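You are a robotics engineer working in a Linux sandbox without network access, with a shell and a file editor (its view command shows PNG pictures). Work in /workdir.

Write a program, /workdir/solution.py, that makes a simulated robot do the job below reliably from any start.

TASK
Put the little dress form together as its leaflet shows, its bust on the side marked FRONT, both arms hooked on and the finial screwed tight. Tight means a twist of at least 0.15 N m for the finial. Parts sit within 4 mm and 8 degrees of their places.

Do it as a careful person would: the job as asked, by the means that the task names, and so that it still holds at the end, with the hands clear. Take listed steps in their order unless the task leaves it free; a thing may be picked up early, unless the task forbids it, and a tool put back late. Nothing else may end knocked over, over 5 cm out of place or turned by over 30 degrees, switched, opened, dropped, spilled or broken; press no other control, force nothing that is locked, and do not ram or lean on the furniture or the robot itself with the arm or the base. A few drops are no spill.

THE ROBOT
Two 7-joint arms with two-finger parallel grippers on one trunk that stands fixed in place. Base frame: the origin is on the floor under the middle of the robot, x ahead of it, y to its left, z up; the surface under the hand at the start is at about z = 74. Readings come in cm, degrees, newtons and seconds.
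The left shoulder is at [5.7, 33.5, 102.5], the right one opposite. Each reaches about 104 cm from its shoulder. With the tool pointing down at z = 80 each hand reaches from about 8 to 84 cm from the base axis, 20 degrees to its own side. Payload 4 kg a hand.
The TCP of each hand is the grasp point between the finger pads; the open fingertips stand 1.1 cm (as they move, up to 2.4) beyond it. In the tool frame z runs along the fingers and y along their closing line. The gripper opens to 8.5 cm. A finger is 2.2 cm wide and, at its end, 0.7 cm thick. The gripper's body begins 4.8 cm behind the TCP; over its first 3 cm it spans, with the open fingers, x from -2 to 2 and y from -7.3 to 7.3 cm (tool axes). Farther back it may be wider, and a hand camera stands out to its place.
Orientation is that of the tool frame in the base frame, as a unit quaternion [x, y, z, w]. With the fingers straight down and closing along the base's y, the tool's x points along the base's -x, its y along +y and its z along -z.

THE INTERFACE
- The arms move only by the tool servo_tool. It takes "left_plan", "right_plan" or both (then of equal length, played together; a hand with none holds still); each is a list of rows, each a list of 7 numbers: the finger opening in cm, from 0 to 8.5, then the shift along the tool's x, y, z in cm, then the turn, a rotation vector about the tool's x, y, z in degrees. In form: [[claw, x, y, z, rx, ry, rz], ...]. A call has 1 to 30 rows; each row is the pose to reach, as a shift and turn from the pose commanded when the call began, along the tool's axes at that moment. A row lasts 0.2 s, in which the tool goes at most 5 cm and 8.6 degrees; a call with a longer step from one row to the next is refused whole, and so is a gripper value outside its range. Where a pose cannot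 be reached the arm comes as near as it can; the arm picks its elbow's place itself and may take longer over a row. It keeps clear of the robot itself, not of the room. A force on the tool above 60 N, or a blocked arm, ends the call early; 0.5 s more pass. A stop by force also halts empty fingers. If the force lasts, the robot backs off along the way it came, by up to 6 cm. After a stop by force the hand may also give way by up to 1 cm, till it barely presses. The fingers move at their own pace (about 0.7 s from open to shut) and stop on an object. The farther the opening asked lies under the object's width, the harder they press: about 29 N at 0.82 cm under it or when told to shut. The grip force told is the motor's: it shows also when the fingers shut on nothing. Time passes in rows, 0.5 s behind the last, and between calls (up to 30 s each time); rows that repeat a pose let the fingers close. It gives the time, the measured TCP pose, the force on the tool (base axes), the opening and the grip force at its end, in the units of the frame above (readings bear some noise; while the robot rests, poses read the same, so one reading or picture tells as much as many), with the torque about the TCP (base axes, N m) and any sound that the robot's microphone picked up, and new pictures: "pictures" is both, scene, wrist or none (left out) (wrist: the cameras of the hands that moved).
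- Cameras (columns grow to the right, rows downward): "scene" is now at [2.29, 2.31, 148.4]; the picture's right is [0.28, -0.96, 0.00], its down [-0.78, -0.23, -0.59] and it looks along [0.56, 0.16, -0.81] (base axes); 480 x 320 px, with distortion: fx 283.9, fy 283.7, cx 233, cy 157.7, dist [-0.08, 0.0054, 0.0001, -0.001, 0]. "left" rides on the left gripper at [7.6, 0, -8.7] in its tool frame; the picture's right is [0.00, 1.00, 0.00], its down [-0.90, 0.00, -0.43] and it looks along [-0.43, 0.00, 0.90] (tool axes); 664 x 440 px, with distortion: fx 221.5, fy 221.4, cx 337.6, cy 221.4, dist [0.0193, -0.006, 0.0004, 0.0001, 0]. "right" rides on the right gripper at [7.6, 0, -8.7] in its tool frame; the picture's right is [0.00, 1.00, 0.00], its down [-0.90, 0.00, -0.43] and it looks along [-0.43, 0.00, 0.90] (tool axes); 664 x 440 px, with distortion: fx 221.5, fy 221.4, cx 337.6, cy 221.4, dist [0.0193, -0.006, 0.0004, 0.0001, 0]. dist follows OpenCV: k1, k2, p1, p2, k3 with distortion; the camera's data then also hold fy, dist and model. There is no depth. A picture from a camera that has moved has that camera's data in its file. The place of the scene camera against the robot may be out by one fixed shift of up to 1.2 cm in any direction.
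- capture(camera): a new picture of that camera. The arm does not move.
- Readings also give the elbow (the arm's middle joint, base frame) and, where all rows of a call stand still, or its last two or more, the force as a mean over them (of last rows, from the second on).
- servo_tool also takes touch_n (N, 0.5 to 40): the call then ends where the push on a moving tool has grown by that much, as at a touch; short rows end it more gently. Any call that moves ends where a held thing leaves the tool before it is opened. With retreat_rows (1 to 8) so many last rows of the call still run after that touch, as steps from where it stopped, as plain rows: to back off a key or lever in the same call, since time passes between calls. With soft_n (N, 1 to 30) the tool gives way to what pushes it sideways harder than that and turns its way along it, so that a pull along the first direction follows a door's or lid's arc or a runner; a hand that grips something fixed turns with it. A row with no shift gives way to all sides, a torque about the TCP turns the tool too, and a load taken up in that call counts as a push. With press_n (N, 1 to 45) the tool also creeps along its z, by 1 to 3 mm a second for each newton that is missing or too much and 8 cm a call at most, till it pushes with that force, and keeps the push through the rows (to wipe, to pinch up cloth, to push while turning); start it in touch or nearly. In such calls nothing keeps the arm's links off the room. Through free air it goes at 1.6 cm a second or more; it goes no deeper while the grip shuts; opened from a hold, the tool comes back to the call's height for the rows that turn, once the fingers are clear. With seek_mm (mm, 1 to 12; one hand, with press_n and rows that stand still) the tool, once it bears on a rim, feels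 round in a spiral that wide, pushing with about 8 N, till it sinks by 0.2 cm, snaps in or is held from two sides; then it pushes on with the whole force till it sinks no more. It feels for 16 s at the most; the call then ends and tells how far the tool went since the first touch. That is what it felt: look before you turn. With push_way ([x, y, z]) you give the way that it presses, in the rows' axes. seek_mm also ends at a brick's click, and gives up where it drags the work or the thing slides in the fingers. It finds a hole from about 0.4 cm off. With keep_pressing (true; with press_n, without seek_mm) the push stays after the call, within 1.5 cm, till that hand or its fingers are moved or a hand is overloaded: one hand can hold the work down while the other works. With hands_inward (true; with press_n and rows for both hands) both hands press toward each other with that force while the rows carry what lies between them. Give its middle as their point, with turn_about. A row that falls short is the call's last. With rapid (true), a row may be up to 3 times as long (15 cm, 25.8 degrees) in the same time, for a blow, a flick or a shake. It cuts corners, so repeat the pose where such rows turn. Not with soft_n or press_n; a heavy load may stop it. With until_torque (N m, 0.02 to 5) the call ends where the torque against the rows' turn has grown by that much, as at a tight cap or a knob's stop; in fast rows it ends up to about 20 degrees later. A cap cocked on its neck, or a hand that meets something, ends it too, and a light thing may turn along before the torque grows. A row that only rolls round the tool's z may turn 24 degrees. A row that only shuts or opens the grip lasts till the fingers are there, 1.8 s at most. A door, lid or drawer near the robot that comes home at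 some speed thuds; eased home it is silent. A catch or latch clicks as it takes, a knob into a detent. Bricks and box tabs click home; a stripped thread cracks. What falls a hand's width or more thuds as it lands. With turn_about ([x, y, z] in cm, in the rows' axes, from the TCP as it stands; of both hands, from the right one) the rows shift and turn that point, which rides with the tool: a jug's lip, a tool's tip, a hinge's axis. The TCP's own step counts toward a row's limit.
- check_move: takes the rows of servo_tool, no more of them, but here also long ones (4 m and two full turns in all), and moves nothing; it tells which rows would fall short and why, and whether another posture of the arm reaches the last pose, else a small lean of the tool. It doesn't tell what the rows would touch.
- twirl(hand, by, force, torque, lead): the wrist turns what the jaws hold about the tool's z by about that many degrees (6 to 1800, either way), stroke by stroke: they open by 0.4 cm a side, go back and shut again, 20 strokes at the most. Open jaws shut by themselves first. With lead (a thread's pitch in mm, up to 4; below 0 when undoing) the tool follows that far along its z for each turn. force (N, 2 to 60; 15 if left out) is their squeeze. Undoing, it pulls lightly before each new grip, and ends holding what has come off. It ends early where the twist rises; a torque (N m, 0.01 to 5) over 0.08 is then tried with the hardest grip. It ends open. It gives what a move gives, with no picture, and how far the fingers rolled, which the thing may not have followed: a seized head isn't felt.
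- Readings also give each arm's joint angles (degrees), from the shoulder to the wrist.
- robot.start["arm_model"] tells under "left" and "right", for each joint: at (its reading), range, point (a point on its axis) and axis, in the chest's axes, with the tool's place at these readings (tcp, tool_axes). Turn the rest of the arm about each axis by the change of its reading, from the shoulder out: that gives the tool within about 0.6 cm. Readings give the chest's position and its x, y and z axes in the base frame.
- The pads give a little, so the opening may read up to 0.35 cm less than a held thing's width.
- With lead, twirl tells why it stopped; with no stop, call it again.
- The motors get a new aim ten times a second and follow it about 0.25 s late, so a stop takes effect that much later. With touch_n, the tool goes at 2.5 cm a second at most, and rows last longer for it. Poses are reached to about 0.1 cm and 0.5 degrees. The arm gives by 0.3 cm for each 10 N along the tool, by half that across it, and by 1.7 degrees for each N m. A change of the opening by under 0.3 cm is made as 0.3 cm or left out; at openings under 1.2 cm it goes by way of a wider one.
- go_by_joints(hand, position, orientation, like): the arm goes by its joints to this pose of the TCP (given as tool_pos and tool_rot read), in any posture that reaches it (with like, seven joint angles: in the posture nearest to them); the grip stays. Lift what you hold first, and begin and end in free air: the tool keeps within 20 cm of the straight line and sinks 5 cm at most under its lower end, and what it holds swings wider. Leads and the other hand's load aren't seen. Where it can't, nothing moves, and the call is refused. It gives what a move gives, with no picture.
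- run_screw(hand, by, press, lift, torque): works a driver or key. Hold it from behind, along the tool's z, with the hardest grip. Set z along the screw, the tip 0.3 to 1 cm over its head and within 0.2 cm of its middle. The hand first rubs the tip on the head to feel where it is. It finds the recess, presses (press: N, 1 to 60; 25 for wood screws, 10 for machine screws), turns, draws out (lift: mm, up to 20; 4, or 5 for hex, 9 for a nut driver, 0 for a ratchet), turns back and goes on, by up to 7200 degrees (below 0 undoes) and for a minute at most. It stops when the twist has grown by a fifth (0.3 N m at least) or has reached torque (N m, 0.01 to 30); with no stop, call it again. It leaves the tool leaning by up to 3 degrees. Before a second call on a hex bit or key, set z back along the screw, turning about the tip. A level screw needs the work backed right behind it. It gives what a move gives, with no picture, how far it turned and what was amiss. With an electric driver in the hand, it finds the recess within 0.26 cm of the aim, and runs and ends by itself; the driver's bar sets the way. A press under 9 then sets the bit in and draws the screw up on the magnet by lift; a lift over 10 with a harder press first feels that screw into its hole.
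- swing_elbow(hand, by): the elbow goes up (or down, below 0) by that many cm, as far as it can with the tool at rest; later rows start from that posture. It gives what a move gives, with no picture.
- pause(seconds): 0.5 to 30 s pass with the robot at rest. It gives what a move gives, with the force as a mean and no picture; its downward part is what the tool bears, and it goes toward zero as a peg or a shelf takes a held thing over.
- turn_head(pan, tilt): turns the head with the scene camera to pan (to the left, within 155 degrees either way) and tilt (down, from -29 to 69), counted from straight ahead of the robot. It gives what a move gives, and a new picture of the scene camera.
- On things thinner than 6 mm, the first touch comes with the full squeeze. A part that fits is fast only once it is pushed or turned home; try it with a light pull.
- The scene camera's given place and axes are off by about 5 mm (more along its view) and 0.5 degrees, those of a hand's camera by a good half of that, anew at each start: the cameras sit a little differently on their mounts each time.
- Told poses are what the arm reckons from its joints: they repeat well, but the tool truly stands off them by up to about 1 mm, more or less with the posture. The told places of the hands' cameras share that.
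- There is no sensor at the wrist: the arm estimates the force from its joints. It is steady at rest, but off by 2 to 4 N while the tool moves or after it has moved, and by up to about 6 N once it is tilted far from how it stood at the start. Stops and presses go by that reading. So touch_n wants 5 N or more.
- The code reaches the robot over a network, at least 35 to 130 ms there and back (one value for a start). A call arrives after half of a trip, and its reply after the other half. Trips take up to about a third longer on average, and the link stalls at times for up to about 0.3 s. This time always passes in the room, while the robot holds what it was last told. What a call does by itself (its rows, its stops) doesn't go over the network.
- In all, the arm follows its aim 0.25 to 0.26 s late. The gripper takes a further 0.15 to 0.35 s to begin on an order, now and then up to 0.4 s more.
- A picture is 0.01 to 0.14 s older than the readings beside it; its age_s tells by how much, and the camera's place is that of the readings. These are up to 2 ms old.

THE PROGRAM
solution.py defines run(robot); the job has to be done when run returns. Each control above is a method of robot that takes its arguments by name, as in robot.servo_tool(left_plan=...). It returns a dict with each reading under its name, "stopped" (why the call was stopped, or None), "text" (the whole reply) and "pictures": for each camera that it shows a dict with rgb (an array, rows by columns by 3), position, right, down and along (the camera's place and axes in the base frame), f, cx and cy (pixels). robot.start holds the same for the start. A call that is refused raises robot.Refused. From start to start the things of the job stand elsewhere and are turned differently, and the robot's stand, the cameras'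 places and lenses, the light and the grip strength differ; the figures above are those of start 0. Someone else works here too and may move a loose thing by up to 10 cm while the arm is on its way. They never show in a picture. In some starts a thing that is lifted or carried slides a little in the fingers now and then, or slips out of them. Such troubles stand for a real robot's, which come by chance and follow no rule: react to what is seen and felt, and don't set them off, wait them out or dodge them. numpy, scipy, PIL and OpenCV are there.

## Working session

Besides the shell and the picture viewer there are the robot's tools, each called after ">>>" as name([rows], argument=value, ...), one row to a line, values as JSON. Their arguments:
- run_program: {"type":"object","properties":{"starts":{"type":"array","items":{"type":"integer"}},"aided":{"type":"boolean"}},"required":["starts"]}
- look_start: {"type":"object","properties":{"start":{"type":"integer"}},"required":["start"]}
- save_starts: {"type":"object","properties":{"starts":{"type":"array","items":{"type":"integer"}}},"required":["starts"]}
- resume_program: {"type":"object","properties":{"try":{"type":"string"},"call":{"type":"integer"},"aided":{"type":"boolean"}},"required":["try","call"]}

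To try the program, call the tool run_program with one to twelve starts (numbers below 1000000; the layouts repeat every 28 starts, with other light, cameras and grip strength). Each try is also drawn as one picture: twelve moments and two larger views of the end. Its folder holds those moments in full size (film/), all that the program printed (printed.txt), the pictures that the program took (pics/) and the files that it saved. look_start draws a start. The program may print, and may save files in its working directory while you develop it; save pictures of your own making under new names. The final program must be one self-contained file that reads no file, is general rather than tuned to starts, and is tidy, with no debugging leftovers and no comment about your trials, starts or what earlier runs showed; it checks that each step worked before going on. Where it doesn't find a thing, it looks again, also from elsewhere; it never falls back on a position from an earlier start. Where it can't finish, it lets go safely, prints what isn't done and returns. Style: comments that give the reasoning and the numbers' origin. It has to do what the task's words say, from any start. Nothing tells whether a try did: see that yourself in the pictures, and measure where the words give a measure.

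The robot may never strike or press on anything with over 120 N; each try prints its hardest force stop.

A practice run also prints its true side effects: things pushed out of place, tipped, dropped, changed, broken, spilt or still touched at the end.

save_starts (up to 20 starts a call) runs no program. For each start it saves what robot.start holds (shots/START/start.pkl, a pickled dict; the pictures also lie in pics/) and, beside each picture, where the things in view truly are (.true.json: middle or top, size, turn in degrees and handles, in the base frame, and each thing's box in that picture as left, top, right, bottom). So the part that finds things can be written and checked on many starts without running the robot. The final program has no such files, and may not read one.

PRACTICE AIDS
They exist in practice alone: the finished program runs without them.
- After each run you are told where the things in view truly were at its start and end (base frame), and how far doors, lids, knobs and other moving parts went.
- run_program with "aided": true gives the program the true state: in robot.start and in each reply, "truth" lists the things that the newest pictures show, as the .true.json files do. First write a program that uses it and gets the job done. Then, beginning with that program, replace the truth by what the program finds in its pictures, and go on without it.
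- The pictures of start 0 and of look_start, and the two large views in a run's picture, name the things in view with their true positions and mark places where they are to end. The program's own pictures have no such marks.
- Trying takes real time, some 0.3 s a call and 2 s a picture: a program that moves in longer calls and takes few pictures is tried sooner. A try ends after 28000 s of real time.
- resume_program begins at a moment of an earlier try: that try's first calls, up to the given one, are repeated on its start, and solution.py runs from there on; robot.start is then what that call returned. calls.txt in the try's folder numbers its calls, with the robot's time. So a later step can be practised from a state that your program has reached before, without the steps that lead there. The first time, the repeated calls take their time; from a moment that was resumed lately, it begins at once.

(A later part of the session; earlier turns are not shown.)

```bash
cd /workdir; cut -c1-200 runs/023_start16/printed.txt | head -34
```

```text
[361 t=0 cpu=2] go_to right <[ 67.9  -3.3 106.6] head 78 tilt 24 cam up>
[363 t=811 cpu=3] go_to left <[59.   9.5 99.1] head -45 tilt 50 cam down>
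  [368|v1] form foot: sup 0.80/617 ch [ 0.02  0.02 -0.01  0.   -0.    0.03] [68.49 -0.05 75.31] tilt 0.3 yaw 177.6 | err [-0.01 -0.05  0.01] true yaw -90.0 tilt 0
  [368|v1] host finial: sup 0.85/72 ch [ 0.02  0.02 -0.04 -0.01  0.01 -0.01] [68.52 -0.04 99.21] tilt 0.0 yaw 28.1 | err [ 0.02 -0.04  0.01] true yaw 179.0 tilt 0
     truth {'bust': ([68.3, 0.0, 92.2], -93.0, 0), 'finial': ([68.5, 0.0, 99.2], 79.0, 0)}
0 h 0.53 gap 2.43 [0.28 0.28 0.27 0.27] [0.26 0.26 0.26 0.26] drop 0.02 F [ 0.1 -0.1  6.4]
1 h 0.50 gap 2.49 [0.17] [0.17] drop 0.0 F [-0.3 -0.7  7. ]
2 h 0.48 gap 2.43 [0.1] [0.06] drop 0.04 F [-0.3 -0.5  8.6]
3 h 0.45 gap 2.49 [0.27] [0.24] drop 0.03 F [-0.1 -0.4  6.8]
     truth {'bust': ([68.3, 0.0, 92.2], -93.0, 0), 'finial': ([68.5, 0.0, 99.1], 40.0, 0)}
4 h 0.42 gap 2.49 [0.12 0.12 0.13 0.12] [0.11 0.12 0.12 0.11] drop 0.01 F [-0.3 -0.2  6.1]
5 h 0.39 gap 2.43 [0.37] [0.34] drop 0.03 F [-0.3 -0.3  6.7]
6 h 0.37 gap 2.49 [0.21] [0.19] drop 0.02 F [-0.2 -0.2  6.6]
7 h 0.34 gap 2.43 [0.1] [0.08] drop 0.02 F [0.1 0.  6.7]
     truth {'bust': ([68.3, 0.0, 92.2], -93.0, 0), 'finial': ([68.5, 0.0, 99.0], 1.0, 0)}
8 h 0.31 gap 2.49 [0.33 0.33 0.32 0.33] [0.32 0.33 0.33 0.32] drop 0.0 F [ 0.  -0.3  6.6]
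9 h 0.28 gap 2.43 [0.18] [0.17] drop 0.01 F [-0.2  0.   6.4]
10 h 0.25 gap 2.49 [0.17] [0.15] drop 0.02 F [ 0.  -0.4  6.5]
11 h 0.23 gap 2.49 [0.11] [0.09] drop 0.02 F [-0.1  0.   6.7]
     truth {'bust': ([68.3, 0.0, 92.2], -93.0, 0), 'finial': ([68.5, 0.0, 98.9], -36.0, 0)}
12 h 0.20 gap 2.43 [0.27 0.27 0.26 0.26] [0.24 0.25 0.25 0.25] drop 0.02 F [ 0.  -0.1  6.7]
13 h 0.17 gap 2.49 [0.24] [0.23] drop 0.01 F [-0.3 -0.1  7. ]
14 h 0.14 gap 2.43 [0.12] [0.09] drop 0.03 F [0.1 0.  6.2]
15 h 0.12 gap 2.49 [0.29] [0.28] drop 0.01 F [-0.1 -0.3  6.9]
     truth {'bust': ([68.3, 0.0, 92.2], -93.0, 0), 'finial': ([68.5, 0.0, 98.7], -75.0, 0)}
16 h 0.09 gap 2.43 [0.25 0.17 0.17 0.18] [0.16 0.16 0.15 0.16] drop 0.04 F [ 0.1 -0.4  6.4]
     truth {'bust': ([68.3, 0.0, 92.2], -93.0, 0), 'finial': ([68.5, 0.0, 98.7], -174.0, 0)}
17 h 0.06 gap 2.49 [0.08 0.09 0.09 0.09] [0.06 0.06 0.06 0.06] drop 0.03 F [0.  0.  6.4]
     truth {'bust': ([68.3, 0.0, 92.2], -93.0, 0), 'finial': ([68.5, 0.0, 98.7], 87.0, 0)}
18 h 0.03 gap 2.49 [0.21 0.21 0.21 0.21] [0.2  0.2  0.21 0.2 ] drop 0.01 F [-0.2  0.1  6.6]
     truth {'bust': ([68.3, 0.0, 92.2], -93.0, 0), 'finial': ([68.5, 0.0, 98.7], -13.0, 0)}
19 h 0.00 gap 2.43 [0.51 0.51 0.5  0.51] [0.48 0.49 0.49 0.49] drop 0.02 F [-0.1  0.2  6.4]
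     truth {'bust': ([68.3, 0.0, 92.2], -93.0, 0), 'finial': ([68.5, 0.0, 98.6], -113.0, 0)}
20 h 0.00 gap 2.49 [0.26 0.25 0.25 0.25] [0.23 0.21 0.22 0.23] drop 0.03 F [0.  0.1 6.4]
```

```bash
cd /workdir; awk '/pick hip/{p=1} /lowered hip/{p=0} p' runs/022_start18/printed.txt | grep -v "form foot\|recheck\|host" | cut -c1-210; awk '/pick cap/{p=1} /insert.*Seat/{if(c++>7)p=0} p' runs/022_start18/printed.txt | grep -v "form foot\|host" | cut -c1-210 | head -32
```

```text
[85 t=200 cpu=117] pick hip right G(w5.3 c0.0 True)
[86 t=202 cpu=117] go_to right <[76.9  0.5 83.2] head 85 tilt 44 cam down>
[86 t=202 cpu=117] park left [[  5.79  73.56 -16.1   34.83 
  [103|v24] in hand hip: sup 0.68/164 ch [ 0.03 -0.01 -0.02  0.14 -0.11  0.04] [77.01  1.25 82.99] tilt 0.3 yaw -5.1 | err [ 0.01 -0.05  0.09] true yaw -95.0 tilt 0
  [103|v24] in hand hip: sup 0.65/164 ch [ 0.03 -0.02 -0.04  0.13  0.26  0.06] [77.02  1.24 82.97] tilt 0.6 yaw -5.0 | err [ 0.02 -0.06  0.07] true yaw -95.0 tilt 0
== state 103: hip
[103 t=240 cpu=121] insert right Seat(pole 180)
[103 t=240 cpu=121] go_to right <[ 63.5  -5.8 103.1] head 90 tilt 44 cam down>
[106 t=246 cpu=122] go_to left <[50.  -4.9 99.5] head 0 tilt 50 cam down>
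  [111|v26] in hand hip: sup 0.28/245 ch [-0.33  0.04 -0.23  0.34  4.06 -0.07] [ 63.48  -5.29 102.6 ] tilt 4.0 yaw 0.2 | err [-0.02  0.11 -0.5 ] true yaw -90.0 tilt 2
  [111|v26] in hand hip: sup 0.30/245 ch [-0.39  0.04 -0.28  0.32  5.39 -0.07] [ 63.48  -5.35 102.55] tilt 5.4 yaw 0.2 | err [-0.02  0.05 -0.55] true yaw -90.0 tilt 2
  [111|v26] load hip: sup 0.28/244 ch [-0.32  0.04 -0.21  0.32  3.58 -0.07] [ 63.48  -5.28 102.62] tilt 3.6 yaw 0.2 | err [-0.02  0.12 -0.48] true yaw -90.0 tilt 2
Trouble: the hip is not seen as it should sit in the hand.
== state 111: hip
[111 t=253 cpu=123] insert right Seat(pole 180)
[111 t=253 cpu=123] go_to right <[ 63.5  -5.9 103.1] head 90 tilt 44 cam down>
[113 t=257 cpu=124] go_to left <[50.1 -5.  99.5] head 0 tilt 50 cam down>
  [117|v28] in hand hip: sup 0.26/245 ch [-0.32  0.05 -0.2   0.21  3.47 -0.07] [ 63.47  -5.29 102.63] tilt 3.4 yaw 0.2 | err [-0.03  0.11 -0.47] true yaw -90.0 tilt 2
  [117|v28] in hand hip: sup 0.28/244 ch [-0.38  0.04 -0.28  0.21  5.42 -0.06] [ 63.48  -5.34 102.54] tilt 5.4 yaw 0.2 | err [-0.02  0.06 -0.56] true yaw -90.0 tilt 2
  [117|v28] load hip: sup 0.28/243 ch [-0.33  0.07 -0.04 -0.03  0.66 -0.08] [ 63.45  -5.32 102.8 ] tilt 0.6 yaw 0.2 | err [-0.05  0.08 -0.3 ] true yaw -90.0 tilt 2
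Trouble: the hip is not seen as it should sit in the hand.
== state 117: hip
[117 t=259 cpu=126] insert right Seat(pole 180)
[117 t=259 cpu=126] go_to right <[ 63.5  -5.9 103.1] head 90 tilt 44 cam down>
[119 t=264 cpu=127] go_to left <[50.1 -5.  99.4] head 0 tilt 50 cam down>
  [123|v30] in hand hip: sup 0.27/244 ch [-0.31  0.05 -0.19  0.42  3.28 -0.09] [ 63.47  -5.28 102.64] tilt 3.3 yaw 0.2 | err [-0.03  0.12 -0.46] true yaw -90.0 tilt 2
  [123|v30] in hand hip: sup 0.27/245 ch [-0.42  0.03 -0.28  0.23  5.69 -0.06] [ 63.49  -5.37 102.54] tilt 5.6 yaw 0.2 | err [-0.01  0.03 -0.56] true yaw -90.0 tilt 2
  [123|v30] load hip: sup 0.29/243 ch [-0.33  0.08 -0.03  0.05  0.49 -0.09] [ 63.44  -5.32 102.8 ] tilt 0.5 yaw 0.2 | err [-0.06  0.08 -0.3 ] true yaw -90.0 tilt 2
Trouble: the hip is not seen as it should sit in the hand.
== state 123: hip
[123 t=266 cpu=129] insert right Seat(pole 180)
[123 t=266 cpu=129] go_to right <[ 63.5  -5.8 103.1] head 90 tilt 44 cam down>
[125 t=270 cpu=129] go_to left <[50.1 -5.  99.4] head 0 tilt 50 cam down>
  [129|v32] in hand hip: sup 0.26/244 ch [-0.32  0.05 -0.15  0.19  2.63 -0.08] [ 63.47  -5.29 102.68] tilt 2.6 yaw 0.2 | err [-0.03  0.11 -0.42] true yaw -90.0 tilt 2
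  [129|v32] in hand hip: sup 0.27/244 ch [-0.38  0.04 -0.28  0.29  5.48 -0.07] [ 63.48  -5.34 102.54] tilt 5.4 yaw 0.2 | err [-0.02  0.06 -0.56] true yaw -90.0 tilt 2
  [129|v32] load hip: sup 0.32/239 ch [-0.34  0.09  0.02 -0.3  -0.31 -0.11] [ 63.42  -5.34 102.85] tilt 0.4 yaw 0.2 | err [-0.08  0.06 -0.25] true yaw -90.0 tilt 2
  [129] miss hip: [ 0.09  0.34 -1.86] [1.89 0.57]
  [132|v34] in hand hip: sup 0.58/247 ch [-0.08 -0.07  0.3   0.34 -1.73  0.05] [ 63.65  -5.1  101.24] tilt 1.6 yaw 0.8 | err [0.05 0.   0.04] true yaw -90.0 tilt 2
  [132|v34] in hand hip: sup 0.50/247 ch [-0.23 -0.08  0.34  0.2  -1.39  0.1 ] [ 63.66  -5.24 101.28] tilt 1.2 yaw 0.9 | err [ 0.06 -0.14  0.08] true yaw -90.0 tilt 2
  [132|v34] load hip: sup 0.59/248 ch [-0.11 -0.08  0.27  0.08 -0.97  0.09] [ 63.66  -5.11 101.2 ] tilt 0.8 yaw 0.9 | err [ 0.06 -0.01  0.  ] true yaw -90.0 tilt 2
  [132] miss hip: [-0.14  0.05 -0.22] [0.26 0.99]
  [135|v36] in hand hip: sup 0.61/248 ch [ 0.   -0.    0.06 -0.05 -0.85 -0.05] [ 63.54  -5.04 101.07] tilt 0.9 yaw -0.1 | err [ 0.04 -0.04  0.07] true yaw -90.0 tilt 1
  [135|v36] in hand hip: sup 0.60/249 ch [-0.03 -0.01  0.08 -0.22 -0.84 -0.04] [ 63.54  -5.08 101.09] tilt 0.9 yaw -0.0 | err [ 0.04 -0.08  0.09] true yaw -90.0 tilt 1
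  [135|v36] load hip: sup 0.60/249 ch [-0.05 -0.01  0.07 -0.21 -0.57 -0.03] [ 63.54  -5.09 101.08] tilt 0.6 yaw -0.0 | err [ 0.04 -0.09  0.08] true yaw -90.0 tilt 1
  [135] miss hip: [-0.01  0.   -0.1 ] [0.1  0.68]
[322 t=672 cpu=166] pick cap left G(w2.8 c0.0 True)
[323 t=674 cpu=166] go_to left <[68.1  5.6 81.7] head -75 tilt 15 cam down>
  [328|v81] recheck cap: sup 0.63/59 ch [-0.03 -0.02 -0.    0.   -0.    0.  ] [68.09  5.52 74.54] tilt 0.0 yaw -0.0 | err [-0.01  0.02  0.04] true yaw 161.0 tilt 0
  [334|v82] in hand cap: sup 0.69/58 ch [ 0.1  -0.02 -0.02 -0.06  0.77  0.01] [68.14  5.44 79.63] tilt 0.9 yaw -0.1 | err [ 0.04 -0.06  0.03] true yaw 161.0 tilt 0
  [334|v82] in hand cap: sup 0.68/53 ch [ 0.19 -0.   -0.12 -0.02  0.05  0.  ] [68.18  5.34 79.53] tilt 0.2 yaw -0.1 | err [ 0.08 -0.16 -0.07] true yaw 161.0 tilt 0
== state 334: cap
[369 t=766 cpu=179] pick cap left G(w2.8 c0.0 True)
[370 t=774 cpu=179] go_to left <[67.9  5.6 81.7] head -75 tilt 15 cam down>
  [374|v91] recheck cap: sup 0.61/59 ch [-0.02 -0.06  0.   -0.   -0.    0.  ] [67.89  5.53 74.5 ] tilt 0.0 yaw -0.0 | err [-0.01 -0.07  0.  ] true yaw 138.0 tilt 0
  [380|v92] in hand cap: sup 0.83/55 ch [ 0.11 -0.01  0.02 -0.08  0.38  0.01] [67.9   5.42 79.5 ] tilt 0.5 yaw -0.3 | err [ 0.   -0.18 -0.  ] true yaw 138.0 tilt 0
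== state 380: cap
```

```bash
cd /workdir && wc -l src/*.py dev/*.py && cat mk.sh && cat src/00_head.py src/70_work.py
```

```text
    96 src/00_head.py
   107 src/10_solid.py
    42 src/12_hand.py
   149 src/14_kit.py
   174 src/20_view.py
   107 src/22_fit.py
   171 src/24_survey.py
    94 src/30_chain.py
   323 src/40_rig.py
   178 src/50_eyes.py
   269 src/60_plan.py
   292 src/70_work.py
    35 src/80_main.py
    41 dev/base.py
     2 dev/ed.py
   115 dev/fake.py
    82 dev/hooks.py
    88 dev/kin.py
    13 dev/lib.py
    23 dev/mont.py
    13 dev/plot.py
    21 dev/see.py
   109 dev/shapefit.py
    51 dev/t_fin.py
    34 dev/t_fin2.py
    10 dev/t_main.py
    17 dev/t_ref.py
     7 dev/t_survey.py
    19 dev/tools.py
  2682 total
#!/bin/bash
# mk.sh test-file "RESUME=None;UPTO=8"
cd /workdir; (cat src/*.py dev/hooks.py; echo "$2"; cat dev/$1) > solution.py; python3 -c "import ast;ast.parse(open('solution.py').read())"
import functools
import itertools
from collections import namedtuple

import cv2
import numpy as np
from scipy import ndimage
from scipy.spatial import ConvexHull, cKDTree
from scipy.spatial.distance import cdist
from scipy.spatial.transform import Rotation

HANDS = ("left", "right")
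OTHER = {"left": "right", "right": "left"}
SIDE = {"left": 1.0, "right": -1.0}
UP = np.array([0.0, 0.0, 1.0])


class Trouble(Exception):
    """A step did not work out; the text says what was seen or felt."""


# ---------------------------------------------------------------- poses
# A pose is a 4 x 4 matrix. Lengths are in cm and angles in degrees throughout.

def unit(v):
    return np.asarray(v, float) / np.linalg.norm(v)


def shift(x=0.0, y=0.0, z=0.0):
    pose = np.eye(4)
    pose[:3, 3] = x, y, z
    return pose


def turn(x=0.0, y=0.0, z=0.0):
    """The pose that turns by this rotation vector."""
    pose = np.eye(4)
    pose[:3, :3] = Rotation.from_rotvec([x, y, z], degrees=True).as_matrix()
    return pose


def inv(pose):
    out = np.eye(4)
    out[:3, :3] = pose[:3, :3].T
    out[:3, 3] = -pose[:3, :3].T @ pose[:3, 3]
    return out


def put(pose, points):
    """Points of a pose's own frame, given in its parent's frame."""
    return np.asarray(points, float) @ pose[:3, :3].T + pose[:3, 3]


def placed(pose, point):
    """The same axes at another place."""
    out = pose.copy()
    out[:3, 3] = point
    return out


def six(pose):
    """Shift and rotation vector of a pose."""
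    return np.r_[pose[:3, 3], Rotation.from_matrix(pose[:3, :3]).as_rotvec(degrees=True)]


def from_six(v):
    return shift(*v[:3]) @ turn(*v[3:])


def clean(pose):
    """A pose rid of rounding errors, which would grow each time that it is fitted anew."""
    return from_six(six(pose))


def gap(a, b):
    """Distance and angle between two poses."""
    d = six(inv(a) @ b)
    return np.linalg.norm(d[:3]), np.linalg.norm(d[3:])


def angle(u, v):
    return np.degrees(np.arccos(np.clip(unit(u) @ unit(v), -1, 1)))


def heading(v):
    return np.degrees(np.arctan2(v[1], v[0]))


def lean(head, tilt, flip=False):
    """Tool axes: fingers `tilt` off straight down, pointing towards `head`, closing level.

    The hand's camera is on the underside, or with `flip` on the upper side.
    """
    return turn(z=head) @ turn(y=180.0 - tilt) @ turn(z=180.0 * flip)


# ---------------------------------------------------------------- handling the parts

TOUCH = 7.0         # N; the force reading wanders by up to 4 N on the move
ENTRY = 0.7         # a part is lined up this far over its entry
TIGHT = 0.15        # N m, from the task


class Fitter(Planner):
    """Takes the parts and puts them on the form."""

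    tight = False

    def close_on(self, hand, grasp):
        """Shuts the fingers, and tells whether they stopped at the part's width."""
        self.grip(hand, 0.0)
        return abs(hand.gap - grasp.width + 0.1) < 0.35

    def take_charge(self, hand, thing, held, final):
        hand.load, hand.held, hand.width, hand.final, thing.pose = thing, held, hand.gap, final, None

    def let_go(self, hand, spare=NARROW):
        """Opens the fingers. Gives the part and the pose in which it was left."""
        thing, pose, hand.load = hand.load, hand.tool @ hand.held, None
        self.grip(hand, hand.width + spare)
        return thing, pose

    def pick(self, thing, hand, grasp):
        before = thing.pose
        self.grip(hand, OPEN)
        self.go_to(hand, *self.table_way(thing.solid, thing.pose, grasp))
        self.servo(hand, [hand.aim])
        self.recheck(self.look(hand), thing)
        if np.linalg.norm(thing.middle - put(before, thing.solid.middle)) > 0.6:
            raise Moved(f"the {thing.name} has shifted")
        over, at = self.table_way(thing.solid, thing.pose, grasp)
        opening = grasp.width + self.spare(thing, (over, at), grasp.width)
        self.grip(hand, opening)
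        self.move_free(hand, self.true_aim(hand, over))
        up = hand.aim
        stopped = self.move(hand, shift(z=at[2, 3] - hand.tool[2, 3]) @ up, 0.4, touch_n=TOUCH)
        if (stopped and hand.tool[2, 3] > at[2, 3] + 0.3) or not self.close_on(hand, grasp):
            found = "met something on the way down" if stopped else f"shut to {hand.gap:.1f} cm"
            self.grip(hand, opening)
            self.move_free(hand, up)
            thing.pose = None
            raise Moved(f"the fingers {found} at the {thing.name}")
        self.take_charge(hand, thing, inv(at) @ thing.pose, grasp.final)
        self.move_free(hand, up, 1.0)
        self.check_grasp(hand, [self.look(hand)])

    def put_down(self, hand, pose):
        thing = hand.load
        over, at = self.table_way(thing.solid, pose, Grasp(inv(hand.held), hand.width, 0, False))
        self.go_to(hand, over, at)
        up = hand.aim
        self.move(hand, shift(z=0.6) @ at, 0.5, touch_n=TOUCH) or self.move(hand, shift(z=-0.15) @ at, 0.1, touch_n=TOUCH)
        thing, thing.pose = self.let_go(hand, self.spare(thing, (over, at), hand.width))
        self.move_free(hand, up, 1.0)
        self.grip(hand, OPEN)
        self.recheck(self.look(hand), thing)

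    def set_aside(self, hand):
        """Puts the load down wherever there is room for it."""
        best = self.choose_spot(hand, hand.load, Grasp(inv(hand.held), hand.width, 0, False), None)
        if best is None:
            raise Trouble(f"no place is found for the {hand.load.name}")
        self.put_down(hand, best[1])

    def hand_over(self, giver, pose, grasp):
        thing, taker = giver.load, self.other(giver)
        self.go_to(giver, pose, pose @ shift(z=-BACK_OFF))
        self.grip(taker, OPEN)
        at = giver.tool @ giver.held @ grasp.tool
        self.go_to(taker, at @ shift(z=-BACK_OFF), at, fellow=giver.joints)
        self.servo(taker, [taker.aim])
        if not self.check_grasp(giver, [self.look(giver), self.look(taker)]):
            raise Trouble(f"the {thing.name} is not seen as it should sit in the hand")
        self.take_hold(taker, thing, grasp, giver.tool @ giver.held @ grasp.tool)
        _, part = self.let_go(giver)
        self.take_charge(taker, thing, inv(taker.tool) @ part, grasp.final)
        self.move_free(giver, giver.aim @ shift(z=-BACK_OFF), 1.0)
        self.grip(giver, OPEN)
        self.check_grasp(taker, [self.look(taker), self.look(giver)])
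        self.park(giver)

    # ------------------------------------------------------------ at the form

    def attend(self, hand, seat):
        """Brings the part over its seat, and the other hand's camera to the side of it."""
        thing, watcher = hand.load, self.other(hand)
        way = self.form_way(thing, seat, inv(hand.held))
        self.go_to(hand, *way)
        joint = (seat.host.pose @ seat.offset)[:3, 3] + (0 if thing.kind in ("pole", "arm") else way_in(thing.kind)) * UP
        host = put(seat.host.pose, seat.host.solid.skin)
        groups = (skins(hand.carried()), host[np.argsort(np.linalg.norm(host - joint, axis=1))[:120]],
                  skins((t.solid, t.pose) for t in self.things.values() if t.fitted))
        pose = self.viewpoint(watcher, way, [group[::len(group) // 60 + 1] for group in groups], joint)
        if pose is None:
            raise Trouble("the free hand finds no place to watch from")
        self.grip(watcher, OPEN)
        self.go_to(watcher, pose, fellow=hand.joints)
        self.servo(watcher, [watcher.aim])

    def line_up(self, hand, seat):
        """Steers the part to stand just over its entry. Gives the way from there to the seat."""
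        thing, watcher, planned = hand.load, self.other(hand), hand.held
        for attempt in range(5):
            views = [self.look(hand), self.look(watcher)]
            self.measure(views, seat.host, hand)
            place, part = seat.host.pose @ seat.offset, hand.tool @ hand.held
            if thing.kind in FRONTED and not attempt and better_reversed(thing.solid, part, views, self.known()) > 0.02:
                hand.held = hand.held @ turn(z=180)
                raise Moved(f"the {thing.name} faces the other way")
            slid, turned_by = gap(planned, hand.held)
            if slid > 0.6 or turned_by > 6:
                raise Moved(f"the {thing.name} has shifted in the fingers")
            goal = place @ shift(z=way_in(thing.kind) + ENTRY)
            tip = (0, 0, -PEG if thing.kind == "arm" else 0)
            miss = put(goal, tip) - put(part, tip)
            self.note("miss", thing, miss, gap(part, goal))
            # The arm itself lands within about half a millimetre, so the demand eases as it tries.
            if np.linalg.norm(miss[:2]) < 0.05 + 0.025 * attempt and abs(miss[2]) < 0.3 and gap(part, goal)[1] < 1:
                return place[:3, 3] - part[:3, 3]
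            if np.linalg.norm(miss) > ABOVE + 1.5:
                break
            self.move_free(hand, self.true_aim(hand, goal @ inv(hand.held)), 0.5)
        raise Moved(f"the {thing.name} does not come into line with the form")

    def press_home(self, hand, way):
        """Feels its way down, slowly at the entry and at the seat. Gives the height still left."""
        start, top, depth = hand.aim, hand.tool[2, 3], -way[2]
        stages = [(2.2, 0.1), (depth - 0.5, 0.5)] if depth > 3.5 else []
        for down, step in stages + [(depth + 0.4, 0.1)]:
            if self.move(hand, shift(*(way * down / depth)) @ start, step, touch_n=2 * TOUCH):
                break
        left = hand.tool[2, 3] - (top - depth)
        if left < 0.25:
            self.move(hand, shift(z=-0.6) @ hand.aim, 0.05, touch_n=12)
        return left

    def start_thread(self, hand, way):
        """Sets the finial on its stud and gives it a first turn. Gives its height over the thread's start."""
        pole = self.things["pole"]
        # The arm yields by 0.75 mm a newton, so aiming 3 mm too low presses with 4 N.
        self.move(hand, shift(*(way + (THREAD - 0.3) * UP)) @ hand.aim, 0.1, touch_n=2 * TOUCH)
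        axis = shift(*(hand.tool @ hand.held)[:3, 3])
        self.stroke(hand, axis, inv(axis) @ hand.aim, 0, -STROKE / 2)
        self.measure([self.look(hand), self.look(self.other(hand))], pole, hand)
        return (inv(pole.pose @ SEATS["finial"][1]) @ hand.tool @ hand.held)[2, 3] - THREAD

    def insert(self, hand, seat):
        thing, watcher = hand.load, self.other(hand)
        lower, over = (self.start_thread, THREAD) if thing.kind == "finial" else (self.press_home, 0.0)
        self.attend(hand, seat)
        for _ in range(3):
            way, start = self.line_up(hand, seat), hand.aim
            try:
                left = lower(hand, way)
            except Slipped as trouble:      # once on the pole it may well have slid home: that is seen below
                print(f"On the form {trouble}.")
                self.grip(hand, hand.width + 1.2)
                break
            self.note("lowered", thing, left, hand.force)
            if left < (0.12 if over else 0.25):
                self.let_go(hand)
                break
            self.move_free(hand, placed(hand.aim, start[:3, 3]), 0.5)
            self.move_free(hand, start)
        else:
            self.move_free(hand, shift(z=ABOVE) @ start)
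            raise Trouble(f"the {thing.name} sticks {left:.1f} cm over its place")
        # The pole is the same on all four sides, so its frame is made to follow the foot's.
        offset = SEATS["pole"][1] if thing.kind == "pole" else seat.offset
        thing.pose, thing.fitted = seat.host.pose @ offset @ shift(z=over), True
        self.move_free(hand, hand.aim @ shift(z=-BACK_OFF), 1.0)
        self.grip(hand, OPEN)
        if not self.measure([self.look(hand), self.look(watcher)], thing):
            thing.pose, thing.fitted = None, False
            raise Moved(f"the {thing.name} is not seen on the form")

    # ------------------------------------------------------------ screwing the finial down

    def stroke(self, hand, axis, tool, first, last, **options):
        """Swings the tool round the z of `axis`. Twirl would need an upright hand, which is out of reach."""
        spins = np.linspace(first, last, int(abs(last - first) / 8.4) + 2)[1:]
        return self.servo(hand, [axis @ turn(z=spin) @ tool for spin in spins], **options)

    def take_hold(self, hand, thing, grasp, at):
        """Moves in along the fingers to the pose `at`, and shuts them on a part of the form."""
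        self.grip(hand, grasp.width + SPARE)
        self.move_free(hand, self.true_aim(hand, at @ shift(z=-BACK_OFF + 1.5)))
        if self.move(hand, self.true_aim(hand, at), 0.4, touch_n=TOUCH) or not self.close_on(hand, grasp):
            self.draw_back(hand, grasp.width + SPARE, at)
            raise Trouble(f"the {hand.name} hand did not get hold of the {thing.name}")

    def draw_back(self, hand, opening, at=None):
        self.grip(hand, opening)
        self.move_free(hand, (hand.aim if at is None else at) @ shift(z=-BACK_OFF), 1.0)
        self.grip(hand, OPEN)

    def screw_gap(self):
        """How far the finial is known to stand over its seat."""
        return (inv(self.things["pole"].pose @ SEATS["finial"][1]) @ self.things["finial"].pose)[2, 3]

    def run_down(self, hand, grasp, seat):
        """Turns the gripped finial stroke by stroke. Gives the twist that the last two ended against."""
        height, twists = max(0.0, self.screw_gap()), [0.0]
        axis = placed(seat.host.pose @ seat.offset, self.things["finial"].pose[:3, 3] - height * UP)
        tool = turn(z=-STROKE / 2) @ shift(z=-height) @ inv(axis) @ hand.aim
        sink = PITCH * STROKE / 360
        for _ in range(int(height / sink) + 9):
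            height = max(0.0, height - sink)
            self.stroke(hand, axis, shift(z=height) @ tool, STROKE / 2, -STROKE / 2, until_torque=3 * TIGHT)
            # The torque reads up to 0.2 N m off after a move, but its drop as the fingers open is true.
            loaded = hand.torque[2]
            self.grip(hand, grasp.width + 1.0)
            twists.append(loaded - hand.torque[2])
            self.note("twist", self.things["finial"], twists[-1], height)
            if min(twists[-2:]) > TIGHT + 0.03:
                break
            self.stroke(hand, axis, shift(z=height) @ tool, -STROKE / 2, STROKE / 2)
            if not self.close_on(hand, grasp):
                break
        self.things["finial"].pose = axis @ shift(z=height)
        return min(twists[-2:])

    def tighten(self):
        """One hand holds the foot, which would turn along at 0.2 N m, and the other screws."""
        finial, foot = self.things["finial"], self.things["foot"]
        hand, grasp, seat = self.choose_turner()
        holder = self.other(hand)

        def first_grip():
            return placed(seat.host.pose @ seat.offset, finial.pose[:3, 3]) @ turn(z=STROKE / 2) @ grasp.tool

        way = [first_grip() @ shift(z=-BACK_OFF), first_grip(), *self.form_way(finial, seat, grasp.tool)[3:]]
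        self.go_to(hand, *way)
        hold = self.choose_hold(holder, way)
        self.go_to(holder, foot.pose @ hold.tool @ shift(z=-BACK_OFF), foot.pose @ hold.tool, fellow=hand.joints)
        self.servo(holder, [holder.aim])
        self.check_finial([self.look(hand), self.look(holder)])
        self.take_hold(holder, foot, hold, foot.pose @ hold.tool)
        try:
            self.take_hold(hand, finial, grasp, first_grip())
            try:
                twist = self.run_down(hand, grasp, seat)
            finally:
                self.draw_back(hand, grasp.width + 1.2)
        finally:
            self.draw_back(holder, hold.width + SPARE)
        self.check_finial([self.look(hand), self.look(holder)])
        self.tight = twist > TIGHT and self.screw_gap() < 0.2
        if not self.tight:
            raise Trouble(f"the finial stands {self.screw_gap():.2f} cm over the cap and takes {twist:.2f} N m")

    def check_finial(self, views):
        finial = self.things["finial"]
        if not self.measure(views, finial):
            finial.pose, finial.fitted = None, False
            raise Moved("the finial is not seen on the form")

    # ------------------------------------------------------------ step by step

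    def done(self, thing):
        return thing.fitted and (self.tight or thing.kind != "finial")

    def advance(self, thing):
        """Takes a part one step further from wherever it is."""
        if self.lost() or self.astray:
            self.find_lost()
            if thing in self.lost():
                raise Trouble(f"the {thing.name} is not found")
            if self.astray or self.things["foot"] in self.lost():
                raise Trouble("the foot is not found")
        hand = self.holder(thing)
        if thing.fitted:
            self.tighten()
            return
        if hand is None:
            self.pick(thing, *self.choose_pick(thing))
            return
        grasp = Grasp(inv(hand.held), hand.width, 0, hand.final)
        if best := hand.final and self.choose_seat(hand, thing, grasp.tool, grasp.width):
            self.insert(hand, best[1])
        elif best := thing.kind == "arm" and self.choose_hand_over(hand, thing, grasp, self.seating_costs(thing)):
            self.hand_over(hand, *best[1])
        elif best := self.choose_spot(hand, thing, grasp, self.seating_costs(thing)):
            self.put_down(hand, best[1])
        else:
            raise Trouble(f"no way is found to go on with the {thing.name}")
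```

```bash
cd /workdir && cat dev/t_fin2.py dev/t_main.py dev/hooks.py src/80_main.py
```

```text
def run(robot):
    w=begin(Fitter,robot,RESUME)
    try:
        finial=w.things['finial']; hand,grasp,seat=w.choose_turner(); watcher=w.other(hand)
        def first_grip(): return placed(seat.host.pose @ seat.offset, finial.pose[:3, 3]) @ turn(z=STROKE / 2) @ grasp.tool
        way = [first_grip() @ shift(z=-BACK_OFF), first_grip(), *w.form_way(finial, seat, grasp.tool)[3:]]
        w.go_to(hand,*way)
        groups=(skins([(finial.solid,finial.pose)]),skins((t.solid, t.pose) for t in w.things.values() if t.fitted))
        pose=w.viewpoint(watcher,way,[g[::len(g)//60+1] for g in groups],finial.pose[:3,3]); w.go_to(watcher,pose,fellow=hand.joints); w.servo(watcher,[watcher.aim])
        w.check_finial([w.look(hand),w.look(watcher)])
        w.take_hold(hand,finial,grasp,first_grip())
        height=max(0,w.screw_gap())
        axis = placed(seat.host.pose @ seat.offset, finial.pose[:3, 3] - height * UP)
        tool = turn(z=-STROKE / 2) @ shift(z=-height) @ inv(axis) @ hand.aim
        sink = PITCH * STROKE / 360
        for k in range(int(height/sink)+6):
            height=max(0,height-sink)
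            spins=np.linspace(STROKE/2,-STROKE/2,13)
            w.servo(hand,[axis@turn(z=spins[0])@shift(z=height-PRESS*f)@tool for f in (0.5,1)]+[axis@turn(z=s)@shift(z=height-PRESS)@tool for s in spins[1:]])
            T=[hand.torque[2]]; F=hand.force.copy(); g=hand.gap
            if k%4==0 or height<0.08:
                for _ in range(3): w.call('pause',seconds=0.5); T.append(hand.torque[2])
            w.grip(hand,grasp.width+1.0); U=[hand.torque[2]]
            if k%4==0 or height<0.08:
                for _ in range(3): w.call('pause',seconds=0.5); U.append(hand.torque[2])
                w.look(watcher); print('     truth',{n:(TRUTH[n][0]['centre'],TRUTH[n][0]['yaw'],TRUTH[n][0]['tilt']) for n in ('bust','finial')})
            print(k,f'h {height:.2f} gap {g}',np.round(T,2),np.round(U,2),'drop',round(np.mean(T)-np.mean(U),2),'F',F-hand.force)
            w.stroke(hand, axis, shift(z=height) @ tool, -STROKE / 2, STROKE / 2)
            w.close_on(hand,grasp)
        finial.pose=axis@shift(z=height)
        w.draw_back(hand,grasp.width+1.2)
        w.check_finial([w.look(hand),w.look(watcher)]); print('gap',w.screw_gap())
    except Exception: traceback.print_exc(file=__import__('sys').stdout)
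    finally: dump(w)
def run(robot):
    w=None
    try:
        w=begin(Fitter,robot,RESUME)
        left = list(itertools.dropwhile(lambda name: w.done(w.things[name]) or fit_part(w, w.things[name]), ORDER[:UPTO]))
        print('LEFT',left)
        if UPTO==8: clear_hands(w)
        print('END t',w.time,'cpu',time.process_time()-T0)
    except Exception: traceback.print_exc(file=__import__('sys').stdout)
    finally: dump(w)
# ---- development hooks (not part of the final program)
import pickle, time, os, traceback
np.set_printoptions(precision=2,suppress=True,linewidth=200)
TRUE={'square pole':'pole','hip section':'hip','waist section':'waist','bust section':'bust','padded arm':'arm','neck cap':'cap','finial':'finial','dress form foot':'foot'}
LOG=dict(views=[],fits=[],states={}); TRUTH={}
def note_truth(r):
    T={}
    for t in r.get('truth') or []:
        if t['name'] in TRUE: T.setdefault(TRUE[t['name']],[]).append(t)
    TRUTH.update(T)
def versus(kind,pose):
    if pose is None: return 'LOST'
    m=put(pose,SHAPES[kind].middle); s=f'{m} tilt {angle(pose[:3,2],UP):.1f} yaw {heading(pose[:3,0]):.1f}'
    if kind in TRUTH:
        t=min(TRUTH[kind],key=lambda t:np.linalg.norm(m-t['centre'])); s+=f" | err {m-t['centre']} true yaw {t['yaw']} tilt {t['tilt']}"
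    return s
_call=Rig.call; NCALL=[0]; T0=time.process_time()
def call(self,control,**a):
    r=_call(self,control,**a); NCALL[0]+=1; note_truth(r); self.time=r.get('time_s',getattr(self,'time',0)); self.last=r
    if a.get('until_torque'): print('   grip force',[r[h+'_grasp_force'] for h in HANDS],end='')
    if r.get('stopped'): print(f'  [{NCALL[0]}] {control} stopped:',r['stopped'][:210],{h.name:h.force for h in self.hands.values()})
    for line in r.get('text','').splitlines():
        if any(s in line for s in ('sound','heard','click','thud','crack')): print(f'  [{NCALL[0]}] TEXT',line[:200])
    return r
Rig.call=call
_view_of=Rig.view_of
def view_of(self,hand,picture):
    v=_view_of(self,hand,picture); v.id=len(LOG['views'])
    LOG['views'].append(dict(pic=dict(picture,position=v.told[:3,3].copy()),hand=hand.name,tool=hand.tool,gap=hand.gap,mount=hand.mount.copy(),call=NCALL[0],truth=dict(TRUTH),
        loads=[(h.load.kind,h.tool@h.held) for h in self.hands.values() if h.load],other=(self.other(hand).tool,self.other(hand).gap),known={t.name:t.pose for t in self.things.values()}))
    return v
Rig.view_of=view_of
def note(self,what,thing,*d):
    if isinstance(d[0],Fit):
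        f=d[0]; LOG['fits'].append(dict(what=what,name=thing.name,kind=thing.kind,pose=f.pose,view=len(LOG['views'])-1,support=f.support))
        if what!='recheck' or f.support<0.6 or f.slack[0]>0.2:
            print(f'  [{NCALL[0]}|v{len(LOG["views"])-1}] {what} {thing.name}: sup {f.support:.2f}/{f.seen} ch {f.change}',versus(thing.kind,f.pose))
    else: print(f'  [{NCALL[0]}] {what} {thing.name}:',*[np.round(x,2) if not isinstance(x,str) else x for x in d])
Watch.note=note
def show(x):
    if isinstance(x,(Hand,Thing)): return x.name
    if isinstance(x,Grasp): return f'G(w{x.width} c{x.cost:.1f} {x.final})'
    if isinstance(x,Seat): return f'Seat({x.host.name} {heading(x.offset[:3,0]):.0f})'
    if isinstance(x,np.ndarray) and x.shape==(4,4): return f'<{x[:3,3].round(1)} head {heading(x[:3,2]):.0f} tilt {angle(x[:3,2],-UP):.0f} cam {"up" if x[2,0]>0 else "down"}>'
    return str(x)[:30]
def traced(cls,name):
    f=getattr(cls,name)
    def g(self,*a,**k):
        print(f'[{NCALL[0]} t={getattr(self,"time",0):.0f} cpu={time.process_time()-T0:.0f}] {name}',*[show(x) for x in (a[:2] if name=='go_to' else a)])
        return f(self,*a,**k)
    setattr(cls,name,g)
for _n in ('tighten','pick','put_down','hand_over','insert','find_lost','park','go_to'): traced(Fitter,_n)
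def state_of(w):
    return dict(things={n:(t.pose,t.fitted) for n,t in w.things.items()},room=dict(w.room.__dict__),call=NCALL[0],
        hands={n:dict(mount=h.mount.copy(),aim=h.aim,opening=h.opening,load=h.load and h.load.name,held=h.held,width=h.width,final=h.final,joints=h.joints,tool=h.tool,gap=h.gap) for n,h in w.hands.items()})
def restore(cls,robot,start,S):
    real=getattr(robot,'start',None)
    class Fake: pass
    f=Fake(); f.start=start; w=cls(f); w.robot=robot; w.start0=start
    for n,(p,fit) in S['things'].items(): w.things[n].pose=None if p is None else clean(p); w.things[n].fitted=fit
    w.room=Room.__new__(Room); w.room.__dict__.update(S['room'])
    for n,d in S['hands'].items():
        h=w.hands[n]; h.__dict__.update(d); h.load=d['load'] and w.things[d['load']]
    NCALL[0]=S['call']; return w
_advance=Fitter.advance
def advance(self,thing):
    LOG['states'][NCALL[0]]=state_of(self); print(f'== state {NCALL[0]}: {thing.name}')
    return _advance(self,thing)
Fitter.advance=advance
def dump(w=None):
    if w is not None and w.room: LOG['states'][NCALL[0]]=state_of(w); print('== end state',NCALL[0])
    for v in LOG['views']:
        if not isinstance(v['pic']['rgb'],bytes): v['pic']['rgb']=cv2.imencode('.png',v['pic']['rgb'])[1].tobytes()
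    pickle.dump(LOG,open('log.pkl','wb'))
def begin(cls,robot,resume=None):
    if resume:
        L=pickle.load(open(f'/workdir/runs/{resume[0]}/log.pkl','rb')); LOG['start']=L['start']
        return restore(cls,robot,L['start'],L['states'][resume[1]])
    LOG['start']=dict(robot.start); note_truth(robot.start); w=cls(robot); w.survey()
    for th in w.things.values(): print(th.name,versus(th.kind,th.pose))
    print({h.name:h.mount for h in w.hands.values()},'back',w.room.back[::25].round(),'left',w.room.left,len(w.room.clutter))
    return w
# ---------------------------------------------------------------- the job

PATIENCE = 12       # steps for one part; it needs two to four if nothing goes wrong


def fit_part(fitter, thing):
    """Works at a part till it is in its place. After any trouble the next step is planned afresh."""
    fitter.dead_ends.clear()
    for _ in range(PATIENCE):
        try:
            fitter.advance(thing)
        except Trouble as trouble:
            print(f"Trouble: {trouble}.")
        if fitter.done(thing):
            return True
    return False


def clear_hands(fitter):
    """Puts down what is still held, and draws both hands back."""
    for hand in fitter.hands.values():
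        try:
            if hand.load:
                fitter.set_aside(hand)
            fitter.park(hand)
        except Trouble as trouble:
            print(f"The {hand.name} hand is not drawn back: {trouble}.")


def run(robot):
    fitter = Fitter(robot)
    fitter.survey()
    left = list(itertools.dropwhile(lambda name: fit_part(fitter, fitter.things[name]), ORDER))
    clear_hands(fitter)
    print(f"Not done: {', '.join(left)}." if left else "The dress form is together, and its finial is tight.")
```

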